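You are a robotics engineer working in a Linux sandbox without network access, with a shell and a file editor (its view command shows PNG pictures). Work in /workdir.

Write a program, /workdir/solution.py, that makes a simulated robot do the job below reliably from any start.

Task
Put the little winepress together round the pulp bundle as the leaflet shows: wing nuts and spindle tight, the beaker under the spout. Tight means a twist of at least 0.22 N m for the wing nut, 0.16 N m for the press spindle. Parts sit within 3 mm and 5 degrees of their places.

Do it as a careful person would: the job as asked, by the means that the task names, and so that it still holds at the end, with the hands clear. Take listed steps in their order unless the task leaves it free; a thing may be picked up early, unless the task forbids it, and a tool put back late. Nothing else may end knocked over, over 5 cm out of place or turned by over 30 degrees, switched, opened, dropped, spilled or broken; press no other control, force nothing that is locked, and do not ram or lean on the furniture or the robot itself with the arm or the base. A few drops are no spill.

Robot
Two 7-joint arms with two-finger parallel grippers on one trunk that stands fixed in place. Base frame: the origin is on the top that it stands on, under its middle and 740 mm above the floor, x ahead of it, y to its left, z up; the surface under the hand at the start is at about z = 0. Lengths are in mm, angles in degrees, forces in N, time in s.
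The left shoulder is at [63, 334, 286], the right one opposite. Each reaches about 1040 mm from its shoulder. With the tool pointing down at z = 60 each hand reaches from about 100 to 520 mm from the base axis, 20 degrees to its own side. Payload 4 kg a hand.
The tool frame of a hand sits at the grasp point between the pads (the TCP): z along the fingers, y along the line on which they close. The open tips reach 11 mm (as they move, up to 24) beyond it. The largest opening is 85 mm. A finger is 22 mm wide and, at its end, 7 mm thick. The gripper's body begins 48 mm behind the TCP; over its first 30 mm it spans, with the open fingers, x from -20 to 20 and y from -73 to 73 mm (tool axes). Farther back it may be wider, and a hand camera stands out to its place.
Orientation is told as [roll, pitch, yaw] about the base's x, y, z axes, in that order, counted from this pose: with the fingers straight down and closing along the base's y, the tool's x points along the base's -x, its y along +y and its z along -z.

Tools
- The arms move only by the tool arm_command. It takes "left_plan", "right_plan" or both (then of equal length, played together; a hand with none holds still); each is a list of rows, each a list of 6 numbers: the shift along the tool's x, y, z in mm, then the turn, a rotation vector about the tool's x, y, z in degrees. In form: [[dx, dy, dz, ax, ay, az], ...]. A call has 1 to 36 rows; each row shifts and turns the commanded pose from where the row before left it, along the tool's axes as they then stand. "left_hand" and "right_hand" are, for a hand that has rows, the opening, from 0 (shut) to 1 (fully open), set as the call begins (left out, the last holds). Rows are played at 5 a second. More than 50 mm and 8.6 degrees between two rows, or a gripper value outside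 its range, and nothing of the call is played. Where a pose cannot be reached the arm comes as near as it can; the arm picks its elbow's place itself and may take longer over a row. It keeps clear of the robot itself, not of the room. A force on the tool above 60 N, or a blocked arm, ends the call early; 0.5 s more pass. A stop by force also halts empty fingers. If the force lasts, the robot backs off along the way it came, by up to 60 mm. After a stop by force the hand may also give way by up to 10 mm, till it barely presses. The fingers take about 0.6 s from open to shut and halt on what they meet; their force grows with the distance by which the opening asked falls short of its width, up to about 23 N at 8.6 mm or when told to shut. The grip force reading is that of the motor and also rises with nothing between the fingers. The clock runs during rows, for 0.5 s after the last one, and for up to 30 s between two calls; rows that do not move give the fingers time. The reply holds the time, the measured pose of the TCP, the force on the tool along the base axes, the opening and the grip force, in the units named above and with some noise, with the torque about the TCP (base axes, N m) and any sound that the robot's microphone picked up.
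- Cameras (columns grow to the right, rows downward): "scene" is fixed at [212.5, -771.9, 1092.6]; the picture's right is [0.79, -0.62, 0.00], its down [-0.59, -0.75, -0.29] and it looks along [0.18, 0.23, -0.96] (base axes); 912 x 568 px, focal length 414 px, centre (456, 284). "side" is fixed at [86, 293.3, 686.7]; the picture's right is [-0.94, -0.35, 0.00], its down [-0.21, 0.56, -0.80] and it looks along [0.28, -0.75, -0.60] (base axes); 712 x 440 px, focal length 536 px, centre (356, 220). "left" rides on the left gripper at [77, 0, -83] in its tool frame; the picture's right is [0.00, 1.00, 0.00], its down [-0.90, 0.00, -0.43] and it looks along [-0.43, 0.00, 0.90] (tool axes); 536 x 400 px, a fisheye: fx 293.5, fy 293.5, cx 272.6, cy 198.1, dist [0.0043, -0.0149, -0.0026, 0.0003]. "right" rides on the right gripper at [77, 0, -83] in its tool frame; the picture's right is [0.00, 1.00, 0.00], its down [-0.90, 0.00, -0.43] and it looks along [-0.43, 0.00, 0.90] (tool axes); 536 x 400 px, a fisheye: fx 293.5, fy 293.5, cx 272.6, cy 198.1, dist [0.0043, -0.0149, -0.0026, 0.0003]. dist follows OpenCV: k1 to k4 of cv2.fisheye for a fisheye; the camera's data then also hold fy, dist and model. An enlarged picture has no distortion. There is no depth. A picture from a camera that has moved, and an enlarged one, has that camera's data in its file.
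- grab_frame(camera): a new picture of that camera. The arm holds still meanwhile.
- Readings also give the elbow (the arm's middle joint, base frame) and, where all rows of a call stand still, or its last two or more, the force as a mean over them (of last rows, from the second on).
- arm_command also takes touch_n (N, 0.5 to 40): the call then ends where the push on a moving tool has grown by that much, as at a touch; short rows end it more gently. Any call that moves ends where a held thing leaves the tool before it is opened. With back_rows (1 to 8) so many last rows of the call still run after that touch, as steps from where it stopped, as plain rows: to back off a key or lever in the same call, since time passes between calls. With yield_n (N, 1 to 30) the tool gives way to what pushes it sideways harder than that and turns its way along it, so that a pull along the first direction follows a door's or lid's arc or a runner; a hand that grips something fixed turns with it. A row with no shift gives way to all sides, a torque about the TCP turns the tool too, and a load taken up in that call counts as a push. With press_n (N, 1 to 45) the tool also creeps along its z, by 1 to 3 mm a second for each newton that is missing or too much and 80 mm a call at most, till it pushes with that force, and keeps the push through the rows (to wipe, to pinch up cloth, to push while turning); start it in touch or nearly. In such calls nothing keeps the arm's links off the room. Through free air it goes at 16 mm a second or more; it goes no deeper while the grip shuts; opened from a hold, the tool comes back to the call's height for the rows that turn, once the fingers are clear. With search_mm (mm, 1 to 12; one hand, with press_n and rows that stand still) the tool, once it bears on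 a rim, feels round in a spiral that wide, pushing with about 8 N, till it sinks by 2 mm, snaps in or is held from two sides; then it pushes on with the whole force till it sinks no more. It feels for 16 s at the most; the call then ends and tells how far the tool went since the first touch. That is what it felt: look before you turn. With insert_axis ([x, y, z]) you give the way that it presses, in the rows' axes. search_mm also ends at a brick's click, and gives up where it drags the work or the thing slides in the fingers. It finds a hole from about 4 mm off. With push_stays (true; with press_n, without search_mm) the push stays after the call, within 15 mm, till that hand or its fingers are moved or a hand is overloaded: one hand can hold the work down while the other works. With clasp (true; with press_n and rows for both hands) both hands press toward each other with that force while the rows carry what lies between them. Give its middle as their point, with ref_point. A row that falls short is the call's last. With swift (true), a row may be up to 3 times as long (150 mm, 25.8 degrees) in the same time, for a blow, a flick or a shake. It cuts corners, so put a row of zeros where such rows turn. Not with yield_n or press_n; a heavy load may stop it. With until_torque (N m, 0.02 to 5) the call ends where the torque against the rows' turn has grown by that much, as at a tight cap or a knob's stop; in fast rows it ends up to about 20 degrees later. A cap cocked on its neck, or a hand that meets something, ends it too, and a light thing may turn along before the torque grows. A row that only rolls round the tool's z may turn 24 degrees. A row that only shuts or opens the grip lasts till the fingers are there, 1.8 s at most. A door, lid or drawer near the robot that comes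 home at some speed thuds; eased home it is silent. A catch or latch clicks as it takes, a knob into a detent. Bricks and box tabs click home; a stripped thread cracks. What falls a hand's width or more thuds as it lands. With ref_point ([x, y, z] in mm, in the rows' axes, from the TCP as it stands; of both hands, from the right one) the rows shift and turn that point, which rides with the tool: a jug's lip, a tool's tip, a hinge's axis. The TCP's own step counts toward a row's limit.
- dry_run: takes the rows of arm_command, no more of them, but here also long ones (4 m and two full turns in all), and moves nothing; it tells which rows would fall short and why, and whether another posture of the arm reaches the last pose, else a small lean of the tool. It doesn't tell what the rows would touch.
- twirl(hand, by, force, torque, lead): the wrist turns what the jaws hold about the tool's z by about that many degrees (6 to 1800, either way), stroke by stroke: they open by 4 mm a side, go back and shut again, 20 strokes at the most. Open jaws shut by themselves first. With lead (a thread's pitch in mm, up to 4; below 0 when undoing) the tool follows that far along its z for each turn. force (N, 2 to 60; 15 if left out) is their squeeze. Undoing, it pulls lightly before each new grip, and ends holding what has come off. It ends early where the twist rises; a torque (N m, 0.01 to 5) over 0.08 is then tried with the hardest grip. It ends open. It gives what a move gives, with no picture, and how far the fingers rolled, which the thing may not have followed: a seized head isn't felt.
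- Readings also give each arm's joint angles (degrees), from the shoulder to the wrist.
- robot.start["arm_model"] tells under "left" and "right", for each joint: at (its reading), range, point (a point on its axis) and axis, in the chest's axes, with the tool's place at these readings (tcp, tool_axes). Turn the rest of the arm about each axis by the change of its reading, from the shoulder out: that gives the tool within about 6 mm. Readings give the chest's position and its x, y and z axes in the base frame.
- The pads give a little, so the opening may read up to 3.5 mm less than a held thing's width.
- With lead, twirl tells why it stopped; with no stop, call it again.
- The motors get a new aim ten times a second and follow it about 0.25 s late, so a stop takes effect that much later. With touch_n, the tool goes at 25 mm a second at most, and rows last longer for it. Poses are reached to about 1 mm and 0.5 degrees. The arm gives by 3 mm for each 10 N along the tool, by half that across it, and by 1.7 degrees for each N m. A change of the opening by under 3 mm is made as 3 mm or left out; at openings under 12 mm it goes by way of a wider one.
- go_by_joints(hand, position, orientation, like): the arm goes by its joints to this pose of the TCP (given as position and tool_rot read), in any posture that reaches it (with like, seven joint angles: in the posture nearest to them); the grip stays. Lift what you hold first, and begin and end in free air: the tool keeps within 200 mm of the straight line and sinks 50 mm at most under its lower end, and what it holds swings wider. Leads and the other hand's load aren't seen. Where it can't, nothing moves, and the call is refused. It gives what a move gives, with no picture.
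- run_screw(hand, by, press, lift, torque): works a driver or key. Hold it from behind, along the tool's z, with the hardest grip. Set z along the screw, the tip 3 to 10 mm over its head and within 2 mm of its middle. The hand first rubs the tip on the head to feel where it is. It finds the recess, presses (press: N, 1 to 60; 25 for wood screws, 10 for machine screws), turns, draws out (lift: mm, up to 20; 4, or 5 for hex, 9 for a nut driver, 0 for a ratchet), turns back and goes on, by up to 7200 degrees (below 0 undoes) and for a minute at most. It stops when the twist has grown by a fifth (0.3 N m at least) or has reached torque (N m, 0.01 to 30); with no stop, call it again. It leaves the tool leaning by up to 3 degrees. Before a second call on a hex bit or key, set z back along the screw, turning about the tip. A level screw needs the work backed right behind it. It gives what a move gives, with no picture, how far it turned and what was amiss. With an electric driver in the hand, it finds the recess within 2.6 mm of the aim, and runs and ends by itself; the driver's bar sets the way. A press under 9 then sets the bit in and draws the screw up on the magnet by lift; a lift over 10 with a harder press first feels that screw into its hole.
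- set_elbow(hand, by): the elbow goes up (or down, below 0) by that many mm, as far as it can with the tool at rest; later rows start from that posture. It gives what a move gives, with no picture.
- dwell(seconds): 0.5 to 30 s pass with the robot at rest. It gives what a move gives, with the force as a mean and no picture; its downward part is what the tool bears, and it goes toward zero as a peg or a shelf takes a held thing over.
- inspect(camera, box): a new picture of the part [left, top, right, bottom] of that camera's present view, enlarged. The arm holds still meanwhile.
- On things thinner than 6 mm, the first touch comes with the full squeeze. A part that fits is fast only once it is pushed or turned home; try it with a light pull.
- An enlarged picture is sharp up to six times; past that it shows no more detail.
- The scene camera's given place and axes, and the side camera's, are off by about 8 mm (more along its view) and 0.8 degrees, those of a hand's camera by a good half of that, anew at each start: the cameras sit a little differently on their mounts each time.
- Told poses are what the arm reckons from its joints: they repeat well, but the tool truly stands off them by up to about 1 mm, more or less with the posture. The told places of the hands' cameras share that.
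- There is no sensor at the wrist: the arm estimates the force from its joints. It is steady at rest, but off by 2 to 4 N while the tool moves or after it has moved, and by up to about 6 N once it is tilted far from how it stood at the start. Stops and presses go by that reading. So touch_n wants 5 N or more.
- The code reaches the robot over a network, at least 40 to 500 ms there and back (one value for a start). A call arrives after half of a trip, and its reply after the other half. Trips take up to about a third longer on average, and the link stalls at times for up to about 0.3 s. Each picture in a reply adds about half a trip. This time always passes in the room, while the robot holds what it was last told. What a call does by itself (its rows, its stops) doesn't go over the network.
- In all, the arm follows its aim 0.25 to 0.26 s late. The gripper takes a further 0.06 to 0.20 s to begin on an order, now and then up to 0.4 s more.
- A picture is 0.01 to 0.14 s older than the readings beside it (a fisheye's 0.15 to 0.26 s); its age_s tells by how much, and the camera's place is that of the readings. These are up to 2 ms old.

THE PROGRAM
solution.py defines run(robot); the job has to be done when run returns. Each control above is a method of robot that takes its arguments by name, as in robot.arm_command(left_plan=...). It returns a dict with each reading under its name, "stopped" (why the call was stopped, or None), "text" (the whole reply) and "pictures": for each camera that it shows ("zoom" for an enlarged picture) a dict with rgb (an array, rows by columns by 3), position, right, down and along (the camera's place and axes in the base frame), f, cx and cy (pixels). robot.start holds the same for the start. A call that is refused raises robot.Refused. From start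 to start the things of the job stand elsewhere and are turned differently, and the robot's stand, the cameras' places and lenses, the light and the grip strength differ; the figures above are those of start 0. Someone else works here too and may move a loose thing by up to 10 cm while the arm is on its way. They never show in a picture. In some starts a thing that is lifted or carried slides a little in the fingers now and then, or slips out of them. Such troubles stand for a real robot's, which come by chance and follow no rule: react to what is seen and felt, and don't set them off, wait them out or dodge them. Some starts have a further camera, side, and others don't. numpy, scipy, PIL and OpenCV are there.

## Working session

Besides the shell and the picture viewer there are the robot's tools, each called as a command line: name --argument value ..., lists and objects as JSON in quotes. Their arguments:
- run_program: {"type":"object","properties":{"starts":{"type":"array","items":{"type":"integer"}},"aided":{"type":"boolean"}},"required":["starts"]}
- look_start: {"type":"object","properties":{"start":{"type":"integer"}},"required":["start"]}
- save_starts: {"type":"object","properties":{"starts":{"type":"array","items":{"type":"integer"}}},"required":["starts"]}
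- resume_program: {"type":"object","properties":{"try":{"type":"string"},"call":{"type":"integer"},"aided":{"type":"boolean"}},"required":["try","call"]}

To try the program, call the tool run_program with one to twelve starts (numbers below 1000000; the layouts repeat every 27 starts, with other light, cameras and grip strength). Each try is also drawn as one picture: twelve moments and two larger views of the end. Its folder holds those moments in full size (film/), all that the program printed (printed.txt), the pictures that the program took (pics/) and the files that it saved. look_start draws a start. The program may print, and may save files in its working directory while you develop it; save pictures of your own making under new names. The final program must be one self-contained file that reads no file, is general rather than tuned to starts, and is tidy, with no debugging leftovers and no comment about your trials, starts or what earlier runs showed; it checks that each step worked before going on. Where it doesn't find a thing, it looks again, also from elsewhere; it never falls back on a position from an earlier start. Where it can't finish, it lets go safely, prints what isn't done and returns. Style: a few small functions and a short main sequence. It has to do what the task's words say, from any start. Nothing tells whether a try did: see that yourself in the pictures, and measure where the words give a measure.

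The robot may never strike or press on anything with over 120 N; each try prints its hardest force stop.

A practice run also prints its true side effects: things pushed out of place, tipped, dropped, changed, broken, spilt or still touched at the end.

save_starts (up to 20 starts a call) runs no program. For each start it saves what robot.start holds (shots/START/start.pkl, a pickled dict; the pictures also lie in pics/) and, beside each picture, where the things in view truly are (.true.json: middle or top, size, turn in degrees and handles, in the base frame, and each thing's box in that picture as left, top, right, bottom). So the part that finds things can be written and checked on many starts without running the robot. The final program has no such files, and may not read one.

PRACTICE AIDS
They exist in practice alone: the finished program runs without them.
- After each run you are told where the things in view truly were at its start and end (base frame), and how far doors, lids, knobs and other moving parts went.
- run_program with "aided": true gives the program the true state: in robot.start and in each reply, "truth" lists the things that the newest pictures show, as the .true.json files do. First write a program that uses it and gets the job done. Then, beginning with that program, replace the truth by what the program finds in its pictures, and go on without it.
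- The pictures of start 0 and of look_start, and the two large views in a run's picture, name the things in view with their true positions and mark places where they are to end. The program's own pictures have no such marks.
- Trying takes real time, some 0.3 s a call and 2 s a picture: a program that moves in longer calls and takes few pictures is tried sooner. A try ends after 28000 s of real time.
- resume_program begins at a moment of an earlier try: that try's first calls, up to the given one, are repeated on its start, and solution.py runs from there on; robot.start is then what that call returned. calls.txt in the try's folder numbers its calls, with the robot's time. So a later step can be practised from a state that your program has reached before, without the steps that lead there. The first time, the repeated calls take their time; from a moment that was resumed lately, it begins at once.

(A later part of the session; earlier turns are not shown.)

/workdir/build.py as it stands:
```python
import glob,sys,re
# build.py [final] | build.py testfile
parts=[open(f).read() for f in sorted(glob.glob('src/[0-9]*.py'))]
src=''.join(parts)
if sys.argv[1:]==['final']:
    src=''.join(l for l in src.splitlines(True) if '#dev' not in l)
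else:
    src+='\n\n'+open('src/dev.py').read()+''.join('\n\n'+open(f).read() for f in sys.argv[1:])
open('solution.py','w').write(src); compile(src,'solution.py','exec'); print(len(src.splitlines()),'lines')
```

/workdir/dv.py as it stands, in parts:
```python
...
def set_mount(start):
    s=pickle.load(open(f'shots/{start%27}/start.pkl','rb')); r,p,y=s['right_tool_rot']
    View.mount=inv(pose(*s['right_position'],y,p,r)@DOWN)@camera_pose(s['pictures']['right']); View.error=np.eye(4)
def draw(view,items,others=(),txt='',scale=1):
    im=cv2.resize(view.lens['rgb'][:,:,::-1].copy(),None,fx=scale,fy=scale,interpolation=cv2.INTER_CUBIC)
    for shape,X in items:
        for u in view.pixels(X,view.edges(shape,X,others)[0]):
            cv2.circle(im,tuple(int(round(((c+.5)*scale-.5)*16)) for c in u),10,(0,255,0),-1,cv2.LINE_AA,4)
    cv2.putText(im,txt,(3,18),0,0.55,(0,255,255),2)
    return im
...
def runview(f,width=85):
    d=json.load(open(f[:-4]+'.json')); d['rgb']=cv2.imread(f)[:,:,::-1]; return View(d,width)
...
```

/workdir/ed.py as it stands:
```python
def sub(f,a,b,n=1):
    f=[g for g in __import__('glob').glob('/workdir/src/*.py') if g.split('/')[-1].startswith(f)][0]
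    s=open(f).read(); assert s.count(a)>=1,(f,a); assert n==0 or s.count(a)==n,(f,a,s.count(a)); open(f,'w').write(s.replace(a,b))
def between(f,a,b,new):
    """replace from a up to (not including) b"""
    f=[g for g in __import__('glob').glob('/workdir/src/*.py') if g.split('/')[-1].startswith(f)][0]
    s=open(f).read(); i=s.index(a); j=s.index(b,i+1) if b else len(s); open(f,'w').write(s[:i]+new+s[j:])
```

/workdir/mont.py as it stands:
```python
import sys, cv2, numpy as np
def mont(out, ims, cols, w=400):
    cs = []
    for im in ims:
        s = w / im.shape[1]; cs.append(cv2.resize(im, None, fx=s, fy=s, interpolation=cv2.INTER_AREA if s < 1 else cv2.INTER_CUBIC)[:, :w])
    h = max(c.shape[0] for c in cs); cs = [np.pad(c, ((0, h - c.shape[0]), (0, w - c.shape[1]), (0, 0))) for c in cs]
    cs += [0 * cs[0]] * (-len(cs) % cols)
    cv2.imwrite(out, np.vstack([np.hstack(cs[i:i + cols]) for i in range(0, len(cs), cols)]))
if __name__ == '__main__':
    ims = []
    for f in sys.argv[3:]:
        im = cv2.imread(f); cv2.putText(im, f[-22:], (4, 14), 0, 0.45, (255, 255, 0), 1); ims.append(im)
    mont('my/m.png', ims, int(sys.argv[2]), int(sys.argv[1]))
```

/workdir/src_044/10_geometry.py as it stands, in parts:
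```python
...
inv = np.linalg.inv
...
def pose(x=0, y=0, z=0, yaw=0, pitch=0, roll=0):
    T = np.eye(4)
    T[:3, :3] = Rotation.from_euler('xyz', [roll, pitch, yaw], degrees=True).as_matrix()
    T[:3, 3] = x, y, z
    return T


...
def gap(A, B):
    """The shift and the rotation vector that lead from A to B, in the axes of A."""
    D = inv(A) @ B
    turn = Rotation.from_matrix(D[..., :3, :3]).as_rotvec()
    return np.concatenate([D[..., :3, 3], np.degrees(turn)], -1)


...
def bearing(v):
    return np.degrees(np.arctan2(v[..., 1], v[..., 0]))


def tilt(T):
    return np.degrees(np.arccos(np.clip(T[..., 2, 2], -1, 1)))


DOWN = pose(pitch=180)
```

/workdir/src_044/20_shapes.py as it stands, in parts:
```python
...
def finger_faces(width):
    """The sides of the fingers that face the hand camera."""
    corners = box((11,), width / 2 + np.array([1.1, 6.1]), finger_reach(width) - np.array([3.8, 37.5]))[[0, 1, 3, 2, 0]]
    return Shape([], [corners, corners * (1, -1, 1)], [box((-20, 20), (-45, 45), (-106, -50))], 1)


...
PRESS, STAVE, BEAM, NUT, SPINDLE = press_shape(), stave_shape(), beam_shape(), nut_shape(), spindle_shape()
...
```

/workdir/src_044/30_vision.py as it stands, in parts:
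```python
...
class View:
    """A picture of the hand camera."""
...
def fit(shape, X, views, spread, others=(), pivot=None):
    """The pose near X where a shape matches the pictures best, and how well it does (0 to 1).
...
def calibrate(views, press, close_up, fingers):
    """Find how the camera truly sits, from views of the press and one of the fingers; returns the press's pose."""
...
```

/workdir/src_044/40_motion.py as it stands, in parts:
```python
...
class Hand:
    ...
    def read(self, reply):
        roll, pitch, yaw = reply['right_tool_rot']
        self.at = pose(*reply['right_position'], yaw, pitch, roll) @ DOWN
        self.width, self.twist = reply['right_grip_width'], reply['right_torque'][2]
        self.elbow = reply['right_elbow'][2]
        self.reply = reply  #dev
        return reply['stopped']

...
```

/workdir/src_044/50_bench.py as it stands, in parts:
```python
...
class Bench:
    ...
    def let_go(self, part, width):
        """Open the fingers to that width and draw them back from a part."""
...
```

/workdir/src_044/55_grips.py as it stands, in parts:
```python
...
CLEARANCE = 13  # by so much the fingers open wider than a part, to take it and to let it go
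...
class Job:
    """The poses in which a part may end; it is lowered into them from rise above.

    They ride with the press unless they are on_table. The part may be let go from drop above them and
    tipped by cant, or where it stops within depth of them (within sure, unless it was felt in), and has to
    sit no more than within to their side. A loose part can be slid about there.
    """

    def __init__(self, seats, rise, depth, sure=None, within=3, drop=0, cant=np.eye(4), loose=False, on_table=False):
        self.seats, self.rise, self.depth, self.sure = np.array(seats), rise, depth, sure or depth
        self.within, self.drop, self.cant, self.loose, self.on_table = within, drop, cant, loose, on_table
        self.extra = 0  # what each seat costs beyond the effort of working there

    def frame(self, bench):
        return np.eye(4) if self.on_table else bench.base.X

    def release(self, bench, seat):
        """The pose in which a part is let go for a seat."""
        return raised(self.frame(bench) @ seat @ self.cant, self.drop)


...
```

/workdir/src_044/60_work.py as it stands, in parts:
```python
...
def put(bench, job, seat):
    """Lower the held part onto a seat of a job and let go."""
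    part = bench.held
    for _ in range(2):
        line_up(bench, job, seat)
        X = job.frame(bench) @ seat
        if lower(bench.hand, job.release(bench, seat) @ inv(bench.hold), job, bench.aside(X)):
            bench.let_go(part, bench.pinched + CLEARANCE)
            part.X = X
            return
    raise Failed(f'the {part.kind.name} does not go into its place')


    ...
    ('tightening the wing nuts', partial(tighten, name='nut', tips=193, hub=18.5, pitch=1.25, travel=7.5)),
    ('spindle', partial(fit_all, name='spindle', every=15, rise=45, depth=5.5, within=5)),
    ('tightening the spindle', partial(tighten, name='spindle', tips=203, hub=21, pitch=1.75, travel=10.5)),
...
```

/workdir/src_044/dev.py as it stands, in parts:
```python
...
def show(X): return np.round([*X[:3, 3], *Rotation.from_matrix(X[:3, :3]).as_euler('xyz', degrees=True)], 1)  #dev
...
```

View /workdir/runs/045_start156/pics/851_zoom.png

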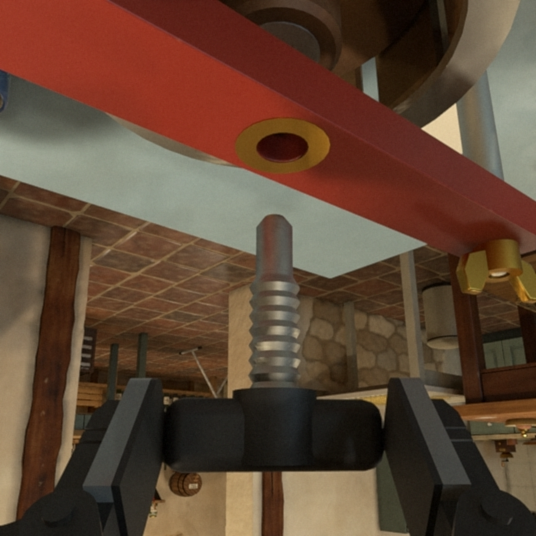

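```bash
cd /workdir; cat > t44.py <<'E'
exec(open('dv.py').read())
set_mount(156)
R='runs/045_start156/pics/'
zs=sorted(glob.glob(R+'*_zoom.png'))
views=[runview(f) for f in zs[:5]]; 
print(zs[:7])
base=pose(344,-497.5,0,-88)@pose(0,27.5)
cu=runview(zs[5],20)
P=calibrate(views,base,cu,finger_faces(20.)); print(show(P),gap(np.eye(4),View.error))
ims=[]
v=runview(R+'851_zoom.png',56); print('tool',show(v.tool@DOWN),tilt(v.tool))
B,q=fit(BEAM,P@pose(z=172),[v],(2,2,1,0.2,0.2,.5)); print('beam',show(B),q)
S0=pose(*P[:2,3],214,bearing(v.tool[:3,1]))
S,q=fit(SPINDLE,S0,[v],(3,3,3,4,1,1),(),S0@pose(z=60.5)); print('spindle',show(S),q,show(S@pose(z=60.5)),'hold',show(inv(v.tool)@S))
ims.append(draw(v,[(BEAM,B),(SPINDLE,S)]))
v2=runview(R+'848_zoom.png',56); S2,q=fit(SPINDLE,v2.tool@inv(v.tool)@S,[v2],(3,3,3,4,1,1),(),v2.tool@inv(v.tool)@S@pose(z=60.5)); print('hold before',show(inv(v2.tool)@S2),q)
ims.append(draw(v2,[(SPINDLE,S2)]))
v3=runview(R+'857_zoom.png',85); print('tool after',show(v3.tool@DOWN), 'shift',(v3.tool-v.tool)[:3,3], 'axis',v.tool[:3,2]); ims.append(draw(v3,[(BEAM,B)]))
mont('my/m.png',ims,3,536)
E
python3 t44.py
```

```text
['runs/045_start156/pics/029_zoom.png', 'runs/045_start156/pics/033_zoom.png', 'runs/045_start156/pics/037_zoom.png', 'runs/045_start156/pics/040_zoom.png', 'runs/045_start156/pics/044_zoom.png', 'runs/045_start156/pics/047_zoom.png', 'runs/045_start156/pics/051_zoom.png']
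[ 370.  -495.9   -0.7   -0.1    0.   -87.5] [-1.1 -0.9 -1.8  0.1  0.2  0. ]
tool [ 379.8 -485.9  279.1    0.4  -47.9 -139.3] 132.0665977641887
beam [ 369.  -499.1  171.2    0.     0.2  -87.6] 0.447105634676243
spindle [ 367.5 -496.9  212.7   -0.4   -0.   -49.2] 0.4023780580610398 [ 367.8 -496.6  273.2   -0.4   -0.   -49.2] hold [  38.2   -0.1   56.7 -132.5   -0.3   89.9]
hold before [  38.5    0.    56.2 -132.4   -0.3   90.3] 0.37821179783572173
tool after [ 391.9 -477.9  309.2    0.5  -47.8 -139.4] shift [12.1  8.  30.1] axis [-0.6 -0.5 -0.7]
```

View /workdir/my/m.png

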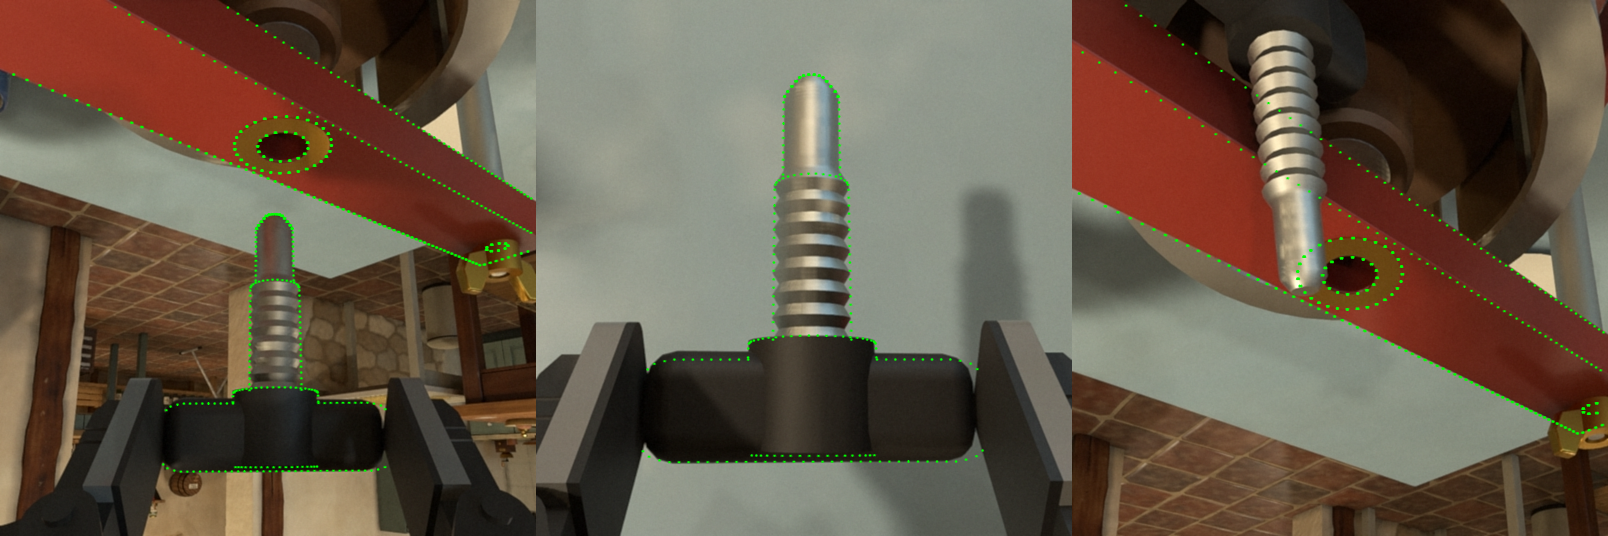

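```bash
cd /workdir; cp solution.py final_045.py; cat > solution.py <<'E'
import numpy as np
def brief(r):
    print({k: r[k] for k in ('time','right_position','right_tool_rot','right_force','right_grip_width','stopped')})
def run(robot):
    print(robot.start['text'])
    robot.grab_frame(camera='right')
    brief(robot.arm_command(right_plan=[[0]*6], right_hand=68/85)); robot.grab_frame(camera='right')
    brief(robot.arm_command(right_plan=[[0,0,-11,0,0,0]]*2)); robot.grab_frame(camera='right')
    up=np.array([-0.741,0,-0.671])
    brief(robot.arm_command(right_plan=[[*(up*15).tolist(),0,0,0]])); robot.grab_frame(camera='right')
    brief(robot.arm_command(right_plan=[[*(up*13).tolist(),0,0,0]]*3)); robot.grab_frame(camera='right')
E
grep -h "spindle0@" <(for r in 040 041 042 043 044; do python3 an.py $r; done) | cut -c1-200 | head -50
```

```text
  spindle0@983: L0.38 L0.36 H0.38 H0.43 P0.38[0.8, 4.0, 0.3] put3.1 L0.42 off [-0.8 -0.2 0.3] 1.6 0.6
  tightspindle0@1137: L0.44 str12 pr0.48 L0.52 P0.49[-1.2, -3.3, -0.3] off [0.1 -1.1 0. ] 1.2 1.2
  spindle0@1247: stop L0.25 L0.31 H0.31 H0.33 put-2.1 L0.32 L0.32 H0.33 H0.33 P0.36[2.5, -2.9, 0.1] put2.0 L0.36 off [-0.2 0.9 0. ] 0.4 1.1
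  spindle0@1268: stop <the spindle cannot be gripped where it lies@1140> stop L0.04 <the spindle cannot be gripped where it lies@1154> stop <the spindle cannot be gripped where it lies@1179> stop L0.0
  tightspindle0@1432: L0.45 str5 pr0.14 str13 pr0.96 L0.49 P0.47[-0.0, -4.0, 1.3] off [1.2 -2. 0. ] 1.0 2.1
  spindle0@1107: L0.33 L0.35 H0.36 H0.41 P0.42[-0.5, 3.4, -0.2] put0.3 L0.43 off [0. -0.7 0.1] 0.5 0.8
  tightspindle0@1263: L0.44 str12 pr0.76 L0.5 P0.5[-0.6, -2.3, 0.1] off [0.9 -1.2 0. ] 1.3 0.9
  tightspindle0@1220: L0.45 str12 pr0.51 L0.49 P0.49[0.8, -0.0, 0.3] off [0.1 -1.1 0. ] 1.4 1.3
  spindle0@1062: L0.39 L0.41 H0.42 H0.45 P0.42[4.5, -2.5, 0.3] put2.7 L0.51 off [-0.1 1. 0. ] 1.8 0.7
  tightspindle0@1226: L0.44 str11 pr-0.01 str13 pr0.7 L0.49 P0.49[-4.7, 2.1, -0.3] off [0.1 -1. 0. ] 1.1 1.2
  spindle0@1223: L0.3 L0.36 H0.36 H0.43 P0.39[2.0, -3.8, 0.4] put1.9 L0.43 off [-0.1 1.8 0. ] 1.6 0.3
  tightspindle0@1378: L0.39 str12 pr0.71 L0.47 P0.44[-2.6, 3.2, -0.4] off [0.2 0.6 0. ] 1.3 1.0
  spindle0@1467: L0.37 L0.37 H0.37 H0.38 P0.43[1.4, 3.1, 0.1] put2.1 L0.43 off [0.2 -0.5 0. ] 0.5 0.3
  spindle0@1269: stop L0.37 L0.4 H0.33 H0.43 put1.6 L0.39 L0.42 H0.38 [1.4 0.3 -2.7 -1.6 -6.1 0.3] H0.42 put2.0 L0.44 off [0.5 -0.8 0. ] 1.1 1.0
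  spindle0@1194: stop L0.27 L0.27 H0.28 H0.31 put-1.9 L0.29 L0.29 H0.31 H0.35 P0.31[3.2, 0.9, -0.2] put-0.2 L0.34 off [-1.5 1.2 -0. ] -0.1 0.5
  tightspindle0@1347: L0.4 str12 pr0.9 L0.48 P0.43[-3.1, -1.1, 0.1] off [-0.4 -1.1 0. ] 0.7 1.5
  spindle0@1163: stop <the spindle cannot be gripped where it lies@992> stop L0.07 <the spindle cannot be gripped where it lies@1022> stop L0.07 L0.24 L0.26 L0.28 L0.34 L0.41 <the spindle cannot be gr
  spindle0@956: L0.39 L0.4 H0.43 H0.4 [-1.3 0.2 1.6 0.4 -3.7 -0.0] put18.8 FEEL(it sank and bears agai) put1.2 L0.44 off [0.4 -1.4 0. ] 0.9 2.0
  spindle0@1052: stop <the spindle cannot be gripped where it lies@986> stop L0.33 L0.33 H0.36 H0.31 put0.9 L0.35 L0.37 H0.36 H0.3 P0.39[4.0, -1.3, 0.5] put0.6 L0.37 off [-0. 1. 0.2] 1.7 0.4
  tightspindle0@1193: L0.42 str12 pr0.88 L0.44 P0.45[-3.8, 1.2, -0.5] off [-0.6 -0.5 0. ] 0.6 1.2
  spindle0@1267: L0.43 L0.44 H0.46 H0.43 P0.4[0.2, -1.1, -0.2] put5.6 FEEL(it sank and bears agai) FEEL() H0.48 put4.7 L0.48 P0.41[0.4, 0.9, 0.3] off [0.5 0.9 0. ] -0.0 2.5
  spindle0@1260: L0.29 L0.31 H0.32 H0.35 P0.39[1.8, 2.3, -0.0] put-0.6 L0.39 off [0.6 0.1 0.2] 1.6 0.2
  spindle0@1159: stop L0.35 L0.39 H0.44 H0.39 put-0.8 L0.31 L0.32 H0.4 H0.4 P0.35[2.3, -1.4, 1.4] put3.6 L0.44 off [0.5 0.1 0.2] 3.0 1.0
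  tightspindle0@1298: L0.48 str12 pr1.15 L0.51 P0.38[-4.1, 4.8, -0.4] off [0.5 -1. 0. ] 1.2 1.1
  spindle0@1482: L0.35 L0.35 H0.37 H0.32 P0.4[3.1, -2.3, 0.2] put0.5 L0.41 off [-0.1 0.5 0.3] 1.5 0.4
  tightspindle0@1644: L0.43 str12 pr0.76 L0.48 P0.47[-3.3, 1.9, -0.1] off [0. -0.9 0. ] 1.3 1.5
  spindle0@1330: stop L0.3 L0.32 H0.41 H0.45 put3.9 L0.31 L0.4 L0.44 H0.41 [1.1 -1.1 -0.5 -0.8 -4.2 0.7] H0.4 put2.1 L0.41 off [0.5 -0.8 0. ] 1.2 0.5
  spindle0@1075: L0.29 L0.28 H0.35 H0.39 P0.35[0.3, 1.8, 0.0] put0.4 L0.42 off [-0.7 1.2 0.5] 1.3 1.1
  spindle0@1204: stop L0.37 L0.37 <the fingers missed the spindle@1134> stop L0.27 L0.28 L0.28 H0.27 [-8.9 -0.3 -0.7 -0.4 -2.3 -1.9] H0.29 put1.9 L0.31 L0.32 L0.29 H0.28 H0.36 put0.7 L0.43 off [-1.6 -
  tightspindle0@1347: L0.4 str12 pr0.63 L0.44 P0.42[-2.2, -2.4, 0.5] off [-0.7 -1. 0. ] 1.1 1.3
  spindle0@1189: L0.32 L0.22 L0.28 L0.28 H0.32 H0.32 P0.31[2.7, 1.1, -0.1] put0.0 L0.35 off [0.2 1.7 0.3] 0.8 0.5
  tightspindle0@1356: L0.4 str12 pr0.87 L0.44 P0.42[-3.9, -3.0, 0.3] off [1.7 -1.4 0. ] 0.6 1.4
  spindle0@960: stop L0.39 L0.4 H0.4 H0.4 put3.5 L0.33 L0.36 L0.42 H0.38 [0.5 -0.9 -2.0 -1.7 -6.0 0.3] H0.4 put2.1 L0.41 off [1.5 -0.1 0. ] 1.2 1.7
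  spindle0@1198: stop L0.36 L0.35 H0.39 H0.41 put-1.3 L0.35 L0.35 L0.37 H0.34 H0.39 P0.39[-0.9, 2.3, -0.2] put0.3 L0.4 off [0. -0.2 0.6] 1.3 1.8
  spindle0@1190: L0.37 L0.38 H0.39 [2.1 0.4 -5.5 -0.4 -4.5 0.3] H0.44 put1.0 L0.46 off [0.1 1.1 0. ] 2.3 0.9
  tightspindle0@1350: L0.47 str12 pr0.43 L0.55 P0.5[1.0, -2.5, 0.2] off [-0.8 0.5 0. ] 0.9 1.1
  spindle0@989: L0.33 L0.37 L0.38 L0.37 H0.34 [-14.6 -0.0 -5.1 -0.5 6.3 -0.6] H0.32 [3.5 -0.5 -8.1 0.0 6.3 0.3] H0.3 put1.1 L0.37 L0.35 L0.33 H0.36 H0.39 P0.41[2.6, 5.1, -0.9] put2.7 L0.38 off [0.1 -0
  tightspindle0@1137: L0.39 str12 pr0.6 L0.47 P0.42[-2.6, -4.8, 0.8] off [0.9 -0.9 0. ] 0.9 1.6
  spindle0@1080: L0.38 L0.39 H0.38 H0.37 P0.39[1.1, 2.0, -0.6] put1.4 L0.48 off [-2. 0.4 -0.1] -0.6 3.6
  tightspindle0@1230: L0.45 str12 pr0.48 L0.55 P0.5[-1.1, -2.7, 0.3] off [-1. 0.1 0. ] 1.3 0.8
  spindle0@1010: L0.29 L0.3 H0.32 H0.36 P0.4[0.1, 3.9, 0.2] put0.3 L0.35 off [-1.6 -0.5 0.1] 1.0 0.6
  tightspindle0@1185: L0.36 str5 pr0.1 str12 pr0.5 L0.46 P0.42[-0.6, -3.2, -0.2] off [-1.8 -1.3 0. ] 1.1 1.0
  spindle0@1002: L0.37 L0.39 H0.37 H0.4 P0.34[0.1, 2.4, 0.8] put1.0 L0.41 off [-0.4 -0.4 -0. ] -0.2 2.7
  tightspindle0@1150: L0.32 str12 pr0.8 L0.48 P0.46[0.4, -4.0, -0.9] off [-0.3 -1.3 0. ] 1.3 1.3
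  spindle0@1032: L0.26 L0.3 H0.31 H0.37 P0.4[0.5, -2.4, -0.0] put-0.9 L0.38 off [0. -1.8 0.2] 0.7 1.3
  spindle0@1316: stop <the spindle cannot be gripped where it lies@1149> stop L0.12 <the spindle cannot be gripped where it lies@1197> stop L0.14 <the spindle cannot be gripped where it lies@1236> sto
  tightspindle0@1479: L0.46 str12 pr0.8 L0.57 P0.45[-4.4, 1.8, 0.8] off [-0.8 -0.5 0. ] 0.4 1.6
  spindle0@1080: L0.32 L0.34 H0.39 H0.38 P0.36[3.3, -1.3, 0.3] put1.9 L0.42 off [-0. 0.7 0. ] 1.3 1.8
  tightspindle0@1234: L0.36 str12 pr0.45 L0.43 P0.44[-2.6, 1.2, -0.3] off [-1. -1.2 0. ] 1.2 1.0
```

resume_program --try "045_start156" --call 790

```text
start 156: the program ran to its end; ended at 1720 s after 9 calls; force stops 0; side effects: none; picture: runs/046_start156/film.png
truly, at the start (base frame, mm): winepress base middle [344.0, -498.0, 101.0], turned -88.0 degrees; oak stave middle [169.0, -196.0, 52.0], turned -75.0 degrees; oak stave middle [182.0, -246.0, 52.0], turned -75.0 degrees; oak stave middle [196.0, -297.0, 52.0], turned -75.0 degrees; oak stave middle [215.0, -184.0, 52.0], turned -75.0 degrees; oak stave middle [229.0, -234.0, 52.0], turned -75.0 degrees; oak stave middle [242.0, -284.0, 52.0], turned -75.0 degrees; oak stave middle [261.0, -171.0, 52.0], turned -75.0 degrees; oak stave middle [275.0, -221.0, 52.0], turned -75.0 degrees; oak stave middle [289.0, -271.0, 52.0], turned -75.0 degrees; tied pulp bundle middle [105.0, -757.0, 28.0], turned -165.0 degrees; steel hoop middle [454.0, -253.0, 10.0], turned 11.0 degrees; wooden follower middle [136.0, -929.0, 22.0], turned 73.0 degrees; crossbeam middle [453.0, -835.0, 9.0], turned -83.0 degrees; juice beaker middle [114.0, -444.0, 19.0], turned 67.0 degrees; wing nut middle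 [160.0, -642.0, 10.0], turned 105.0 degrees
truly, at the end (base frame, mm): winepress base middle [344.0, -497.0, 101.0], turned -88.0 degrees; oak stave middle [415.0, -455.0, 105.0], turned 133.0 degrees; oak stave middle [379.0, -436.0, 105.0], turned 173.0 degrees; oak stave middle [314.0, -477.0, 105.0], turned -108.0 degrees; oak stave middle [343.0, -548.0, 105.0], turned 152.0 degrees; oak stave middle [431.0, -493.0, 105.0], turned 92.0 degrees; oak stave middle [384.0, -554.0, 105.0], turned 13.0 degrees; oak stave middle [418.0, -532.0, 105.0], turned -127.0 degrees; oak stave middle [339.0, -445.0, 105.0], turned 32.0 degrees; oak stave middle [316.0, -518.0, 105.0], turned -68.0 degrees; tied pulp bundle middle [372.0, -495.0, 106.0], turned 124.0 degrees; steel hoop middle [372.0, -495.0, 146.0], turned -89.0 degrees; wooden follower middle [372.0, -495.0, 136.0], turned 91.0 degrees; crossbeam middle [372.0, -496.0, 181.0], turned -88.0 degrees; juice beaker middle [114.0, -444.0, 19.0], turned 67.0 degrees; wing nut middle [376.0, -620.0, 209.0], turned 138.0 degrees
time: 1711.4
left_position: [151.0, 680.8, 449.4]
left_tool_rot: [-0.1, 0.0, 100.0]
left_force: [-2.8, 0.4, 0.5]
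left_torque: [-0.08, -0.35, 0.21]
left_grip_width: 85.3
left_grip_force: 0.1
left_joint angles: [-27.1, 9.9, 61.5, 74.1, -9.0, 101.1, 166.5]
left_elbow: [125.0, 373.0, 698.9]
right_position: [540.3, -349.3, 368.1]
right_tool_rot: [-0.6, -17.0, -143.7]
right_force: [0.2, 0.6, -0.6]
right_torque: [-0.28, 0.28, 0.09]
right_grip_width: 0.0
right_grip_force: 28.0
right_joint angles: [0.4, 35.6, -6.4, 48.0, 12.5, 111.3, 33.1]
right_elbow: [305.0, -334.0, 628.1]
right joints allow a turn about the tool's z of: [230.0, -150.0]
chest position: [-0.1, 0.1, 285.8]
chest axes: [[1.0, 0.0, 0.0], [0.0, 1.0, 0.0], [0.0, 0.0, 1.0]]
{'time': 1713.6, 'right_position': [540.3, -349.5, 368.2], 'right_tool_rot': [-0.6, -17.0, -143.7], 'right_force': [0.0, 0.6, -1.0], 'right_grip_width': 68.4, 'stopped': None}
{'time': 1715.4, 'right_position': [545.5, -345.4, 389.0], 'right_tool_rot': [-0.6, -17.0, -143.7], 'right_force': [0.5, 0.0, -1.0], 'right_grip_width': 68.4, 'stopped': None}
{'time': 1717.2, 'right_position': [539.4, -349.9, 402.9], 'right_tool_rot': [-0.6, -16.9, -143.7], 'right_force': [1.2, 0.4, -1.6], 'right_grip_width': 68.4, 'stopped': None}
{'time': 1719.2, 'right_position': [535.1, -352.8, 410.0], 'right_tool_rot': [-0.2, -16.6, -143.9], 'right_force': [1.0, 0.8, -1.4], 'right_grip_width': 68.4, 'stopped': None}
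```

```bash
cd /workdir; cp final_045.py solution.py; cat > e20.py <<'E'
exec(open('ed.py').read())
sub('55',"""    sit no more than within to their side. A loose part can be slid about there.
    \"\"\"

    def __init__(self, seats, rise, depth, sure=None, within=3, drop=0, cant=np.eye(4), loose=False, on_table=False):
""","""    sit no more than within to their side. A loose part can be slid about there; one that wobbles
    is let go with fully open fingers.
    \"\"\"

    def __init__(self, seats, rise, depth, sure=None, within=3, drop=0, cant=np.eye(4), loose=False, wobbles=False,
                 on_table=False):
""")
sub('55',"""        self.extra = 0  # what""","""        self.wobbles = wobbles
        self.extra = 0  # what""")
sub('60',"""            bench.let_go(part, bench.pinched + CLEARANCE)
            part.X = X
""","""            bench.let_go(part, 85 if job.wobbles else bench.pinched + CLEARANCE)
            part.X = X
""")
sub('60',"rise=45, depth=5.5, within=5)","rise=45, depth=5.5, within=5, wobbles=True)")
E
python3 e20.py; diff -r src src_044; python3 build.py && python3 -c "import solution"
```

```text
diff -r src/55_grips.py src_044/55_grips.py
16,17c16
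<     sit no more than within to their side. A loose part can be slid about there; one that wobbles
<     is let go with fully open fingers.
---
>     sit no more than within to their side. A loose part can be slid about there.
20,21c19
<     def __init__(self, seats, rise, depth, sure=None, within=3, drop=0, cant=np.eye(4), loose=False, wobbles=False,
<                  on_table=False):
---
>     def __init__(self, seats, rise, depth, sure=None, within=3, drop=0, cant=np.eye(4), loose=False, on_table=False):
24d21
<         self.wobbles = wobbles
diff -r src/60_work.py src_044/60_work.py
128c128
<             bench.let_go(part, 85 if job.wobbles else bench.pinched + CLEARANCE)
---
>             bench.let_go(part, bench.pinched + CLEARANCE)
311c311
<     ('spindle', partial(fit_all, name='spindle', every=15, rise=45, depth=5.5, within=5, wobbles=True)),
---
>     ('spindle', partial(fit_all, name='spindle', every=15, rise=45, depth=5.5, within=5)),
1683 lines
```

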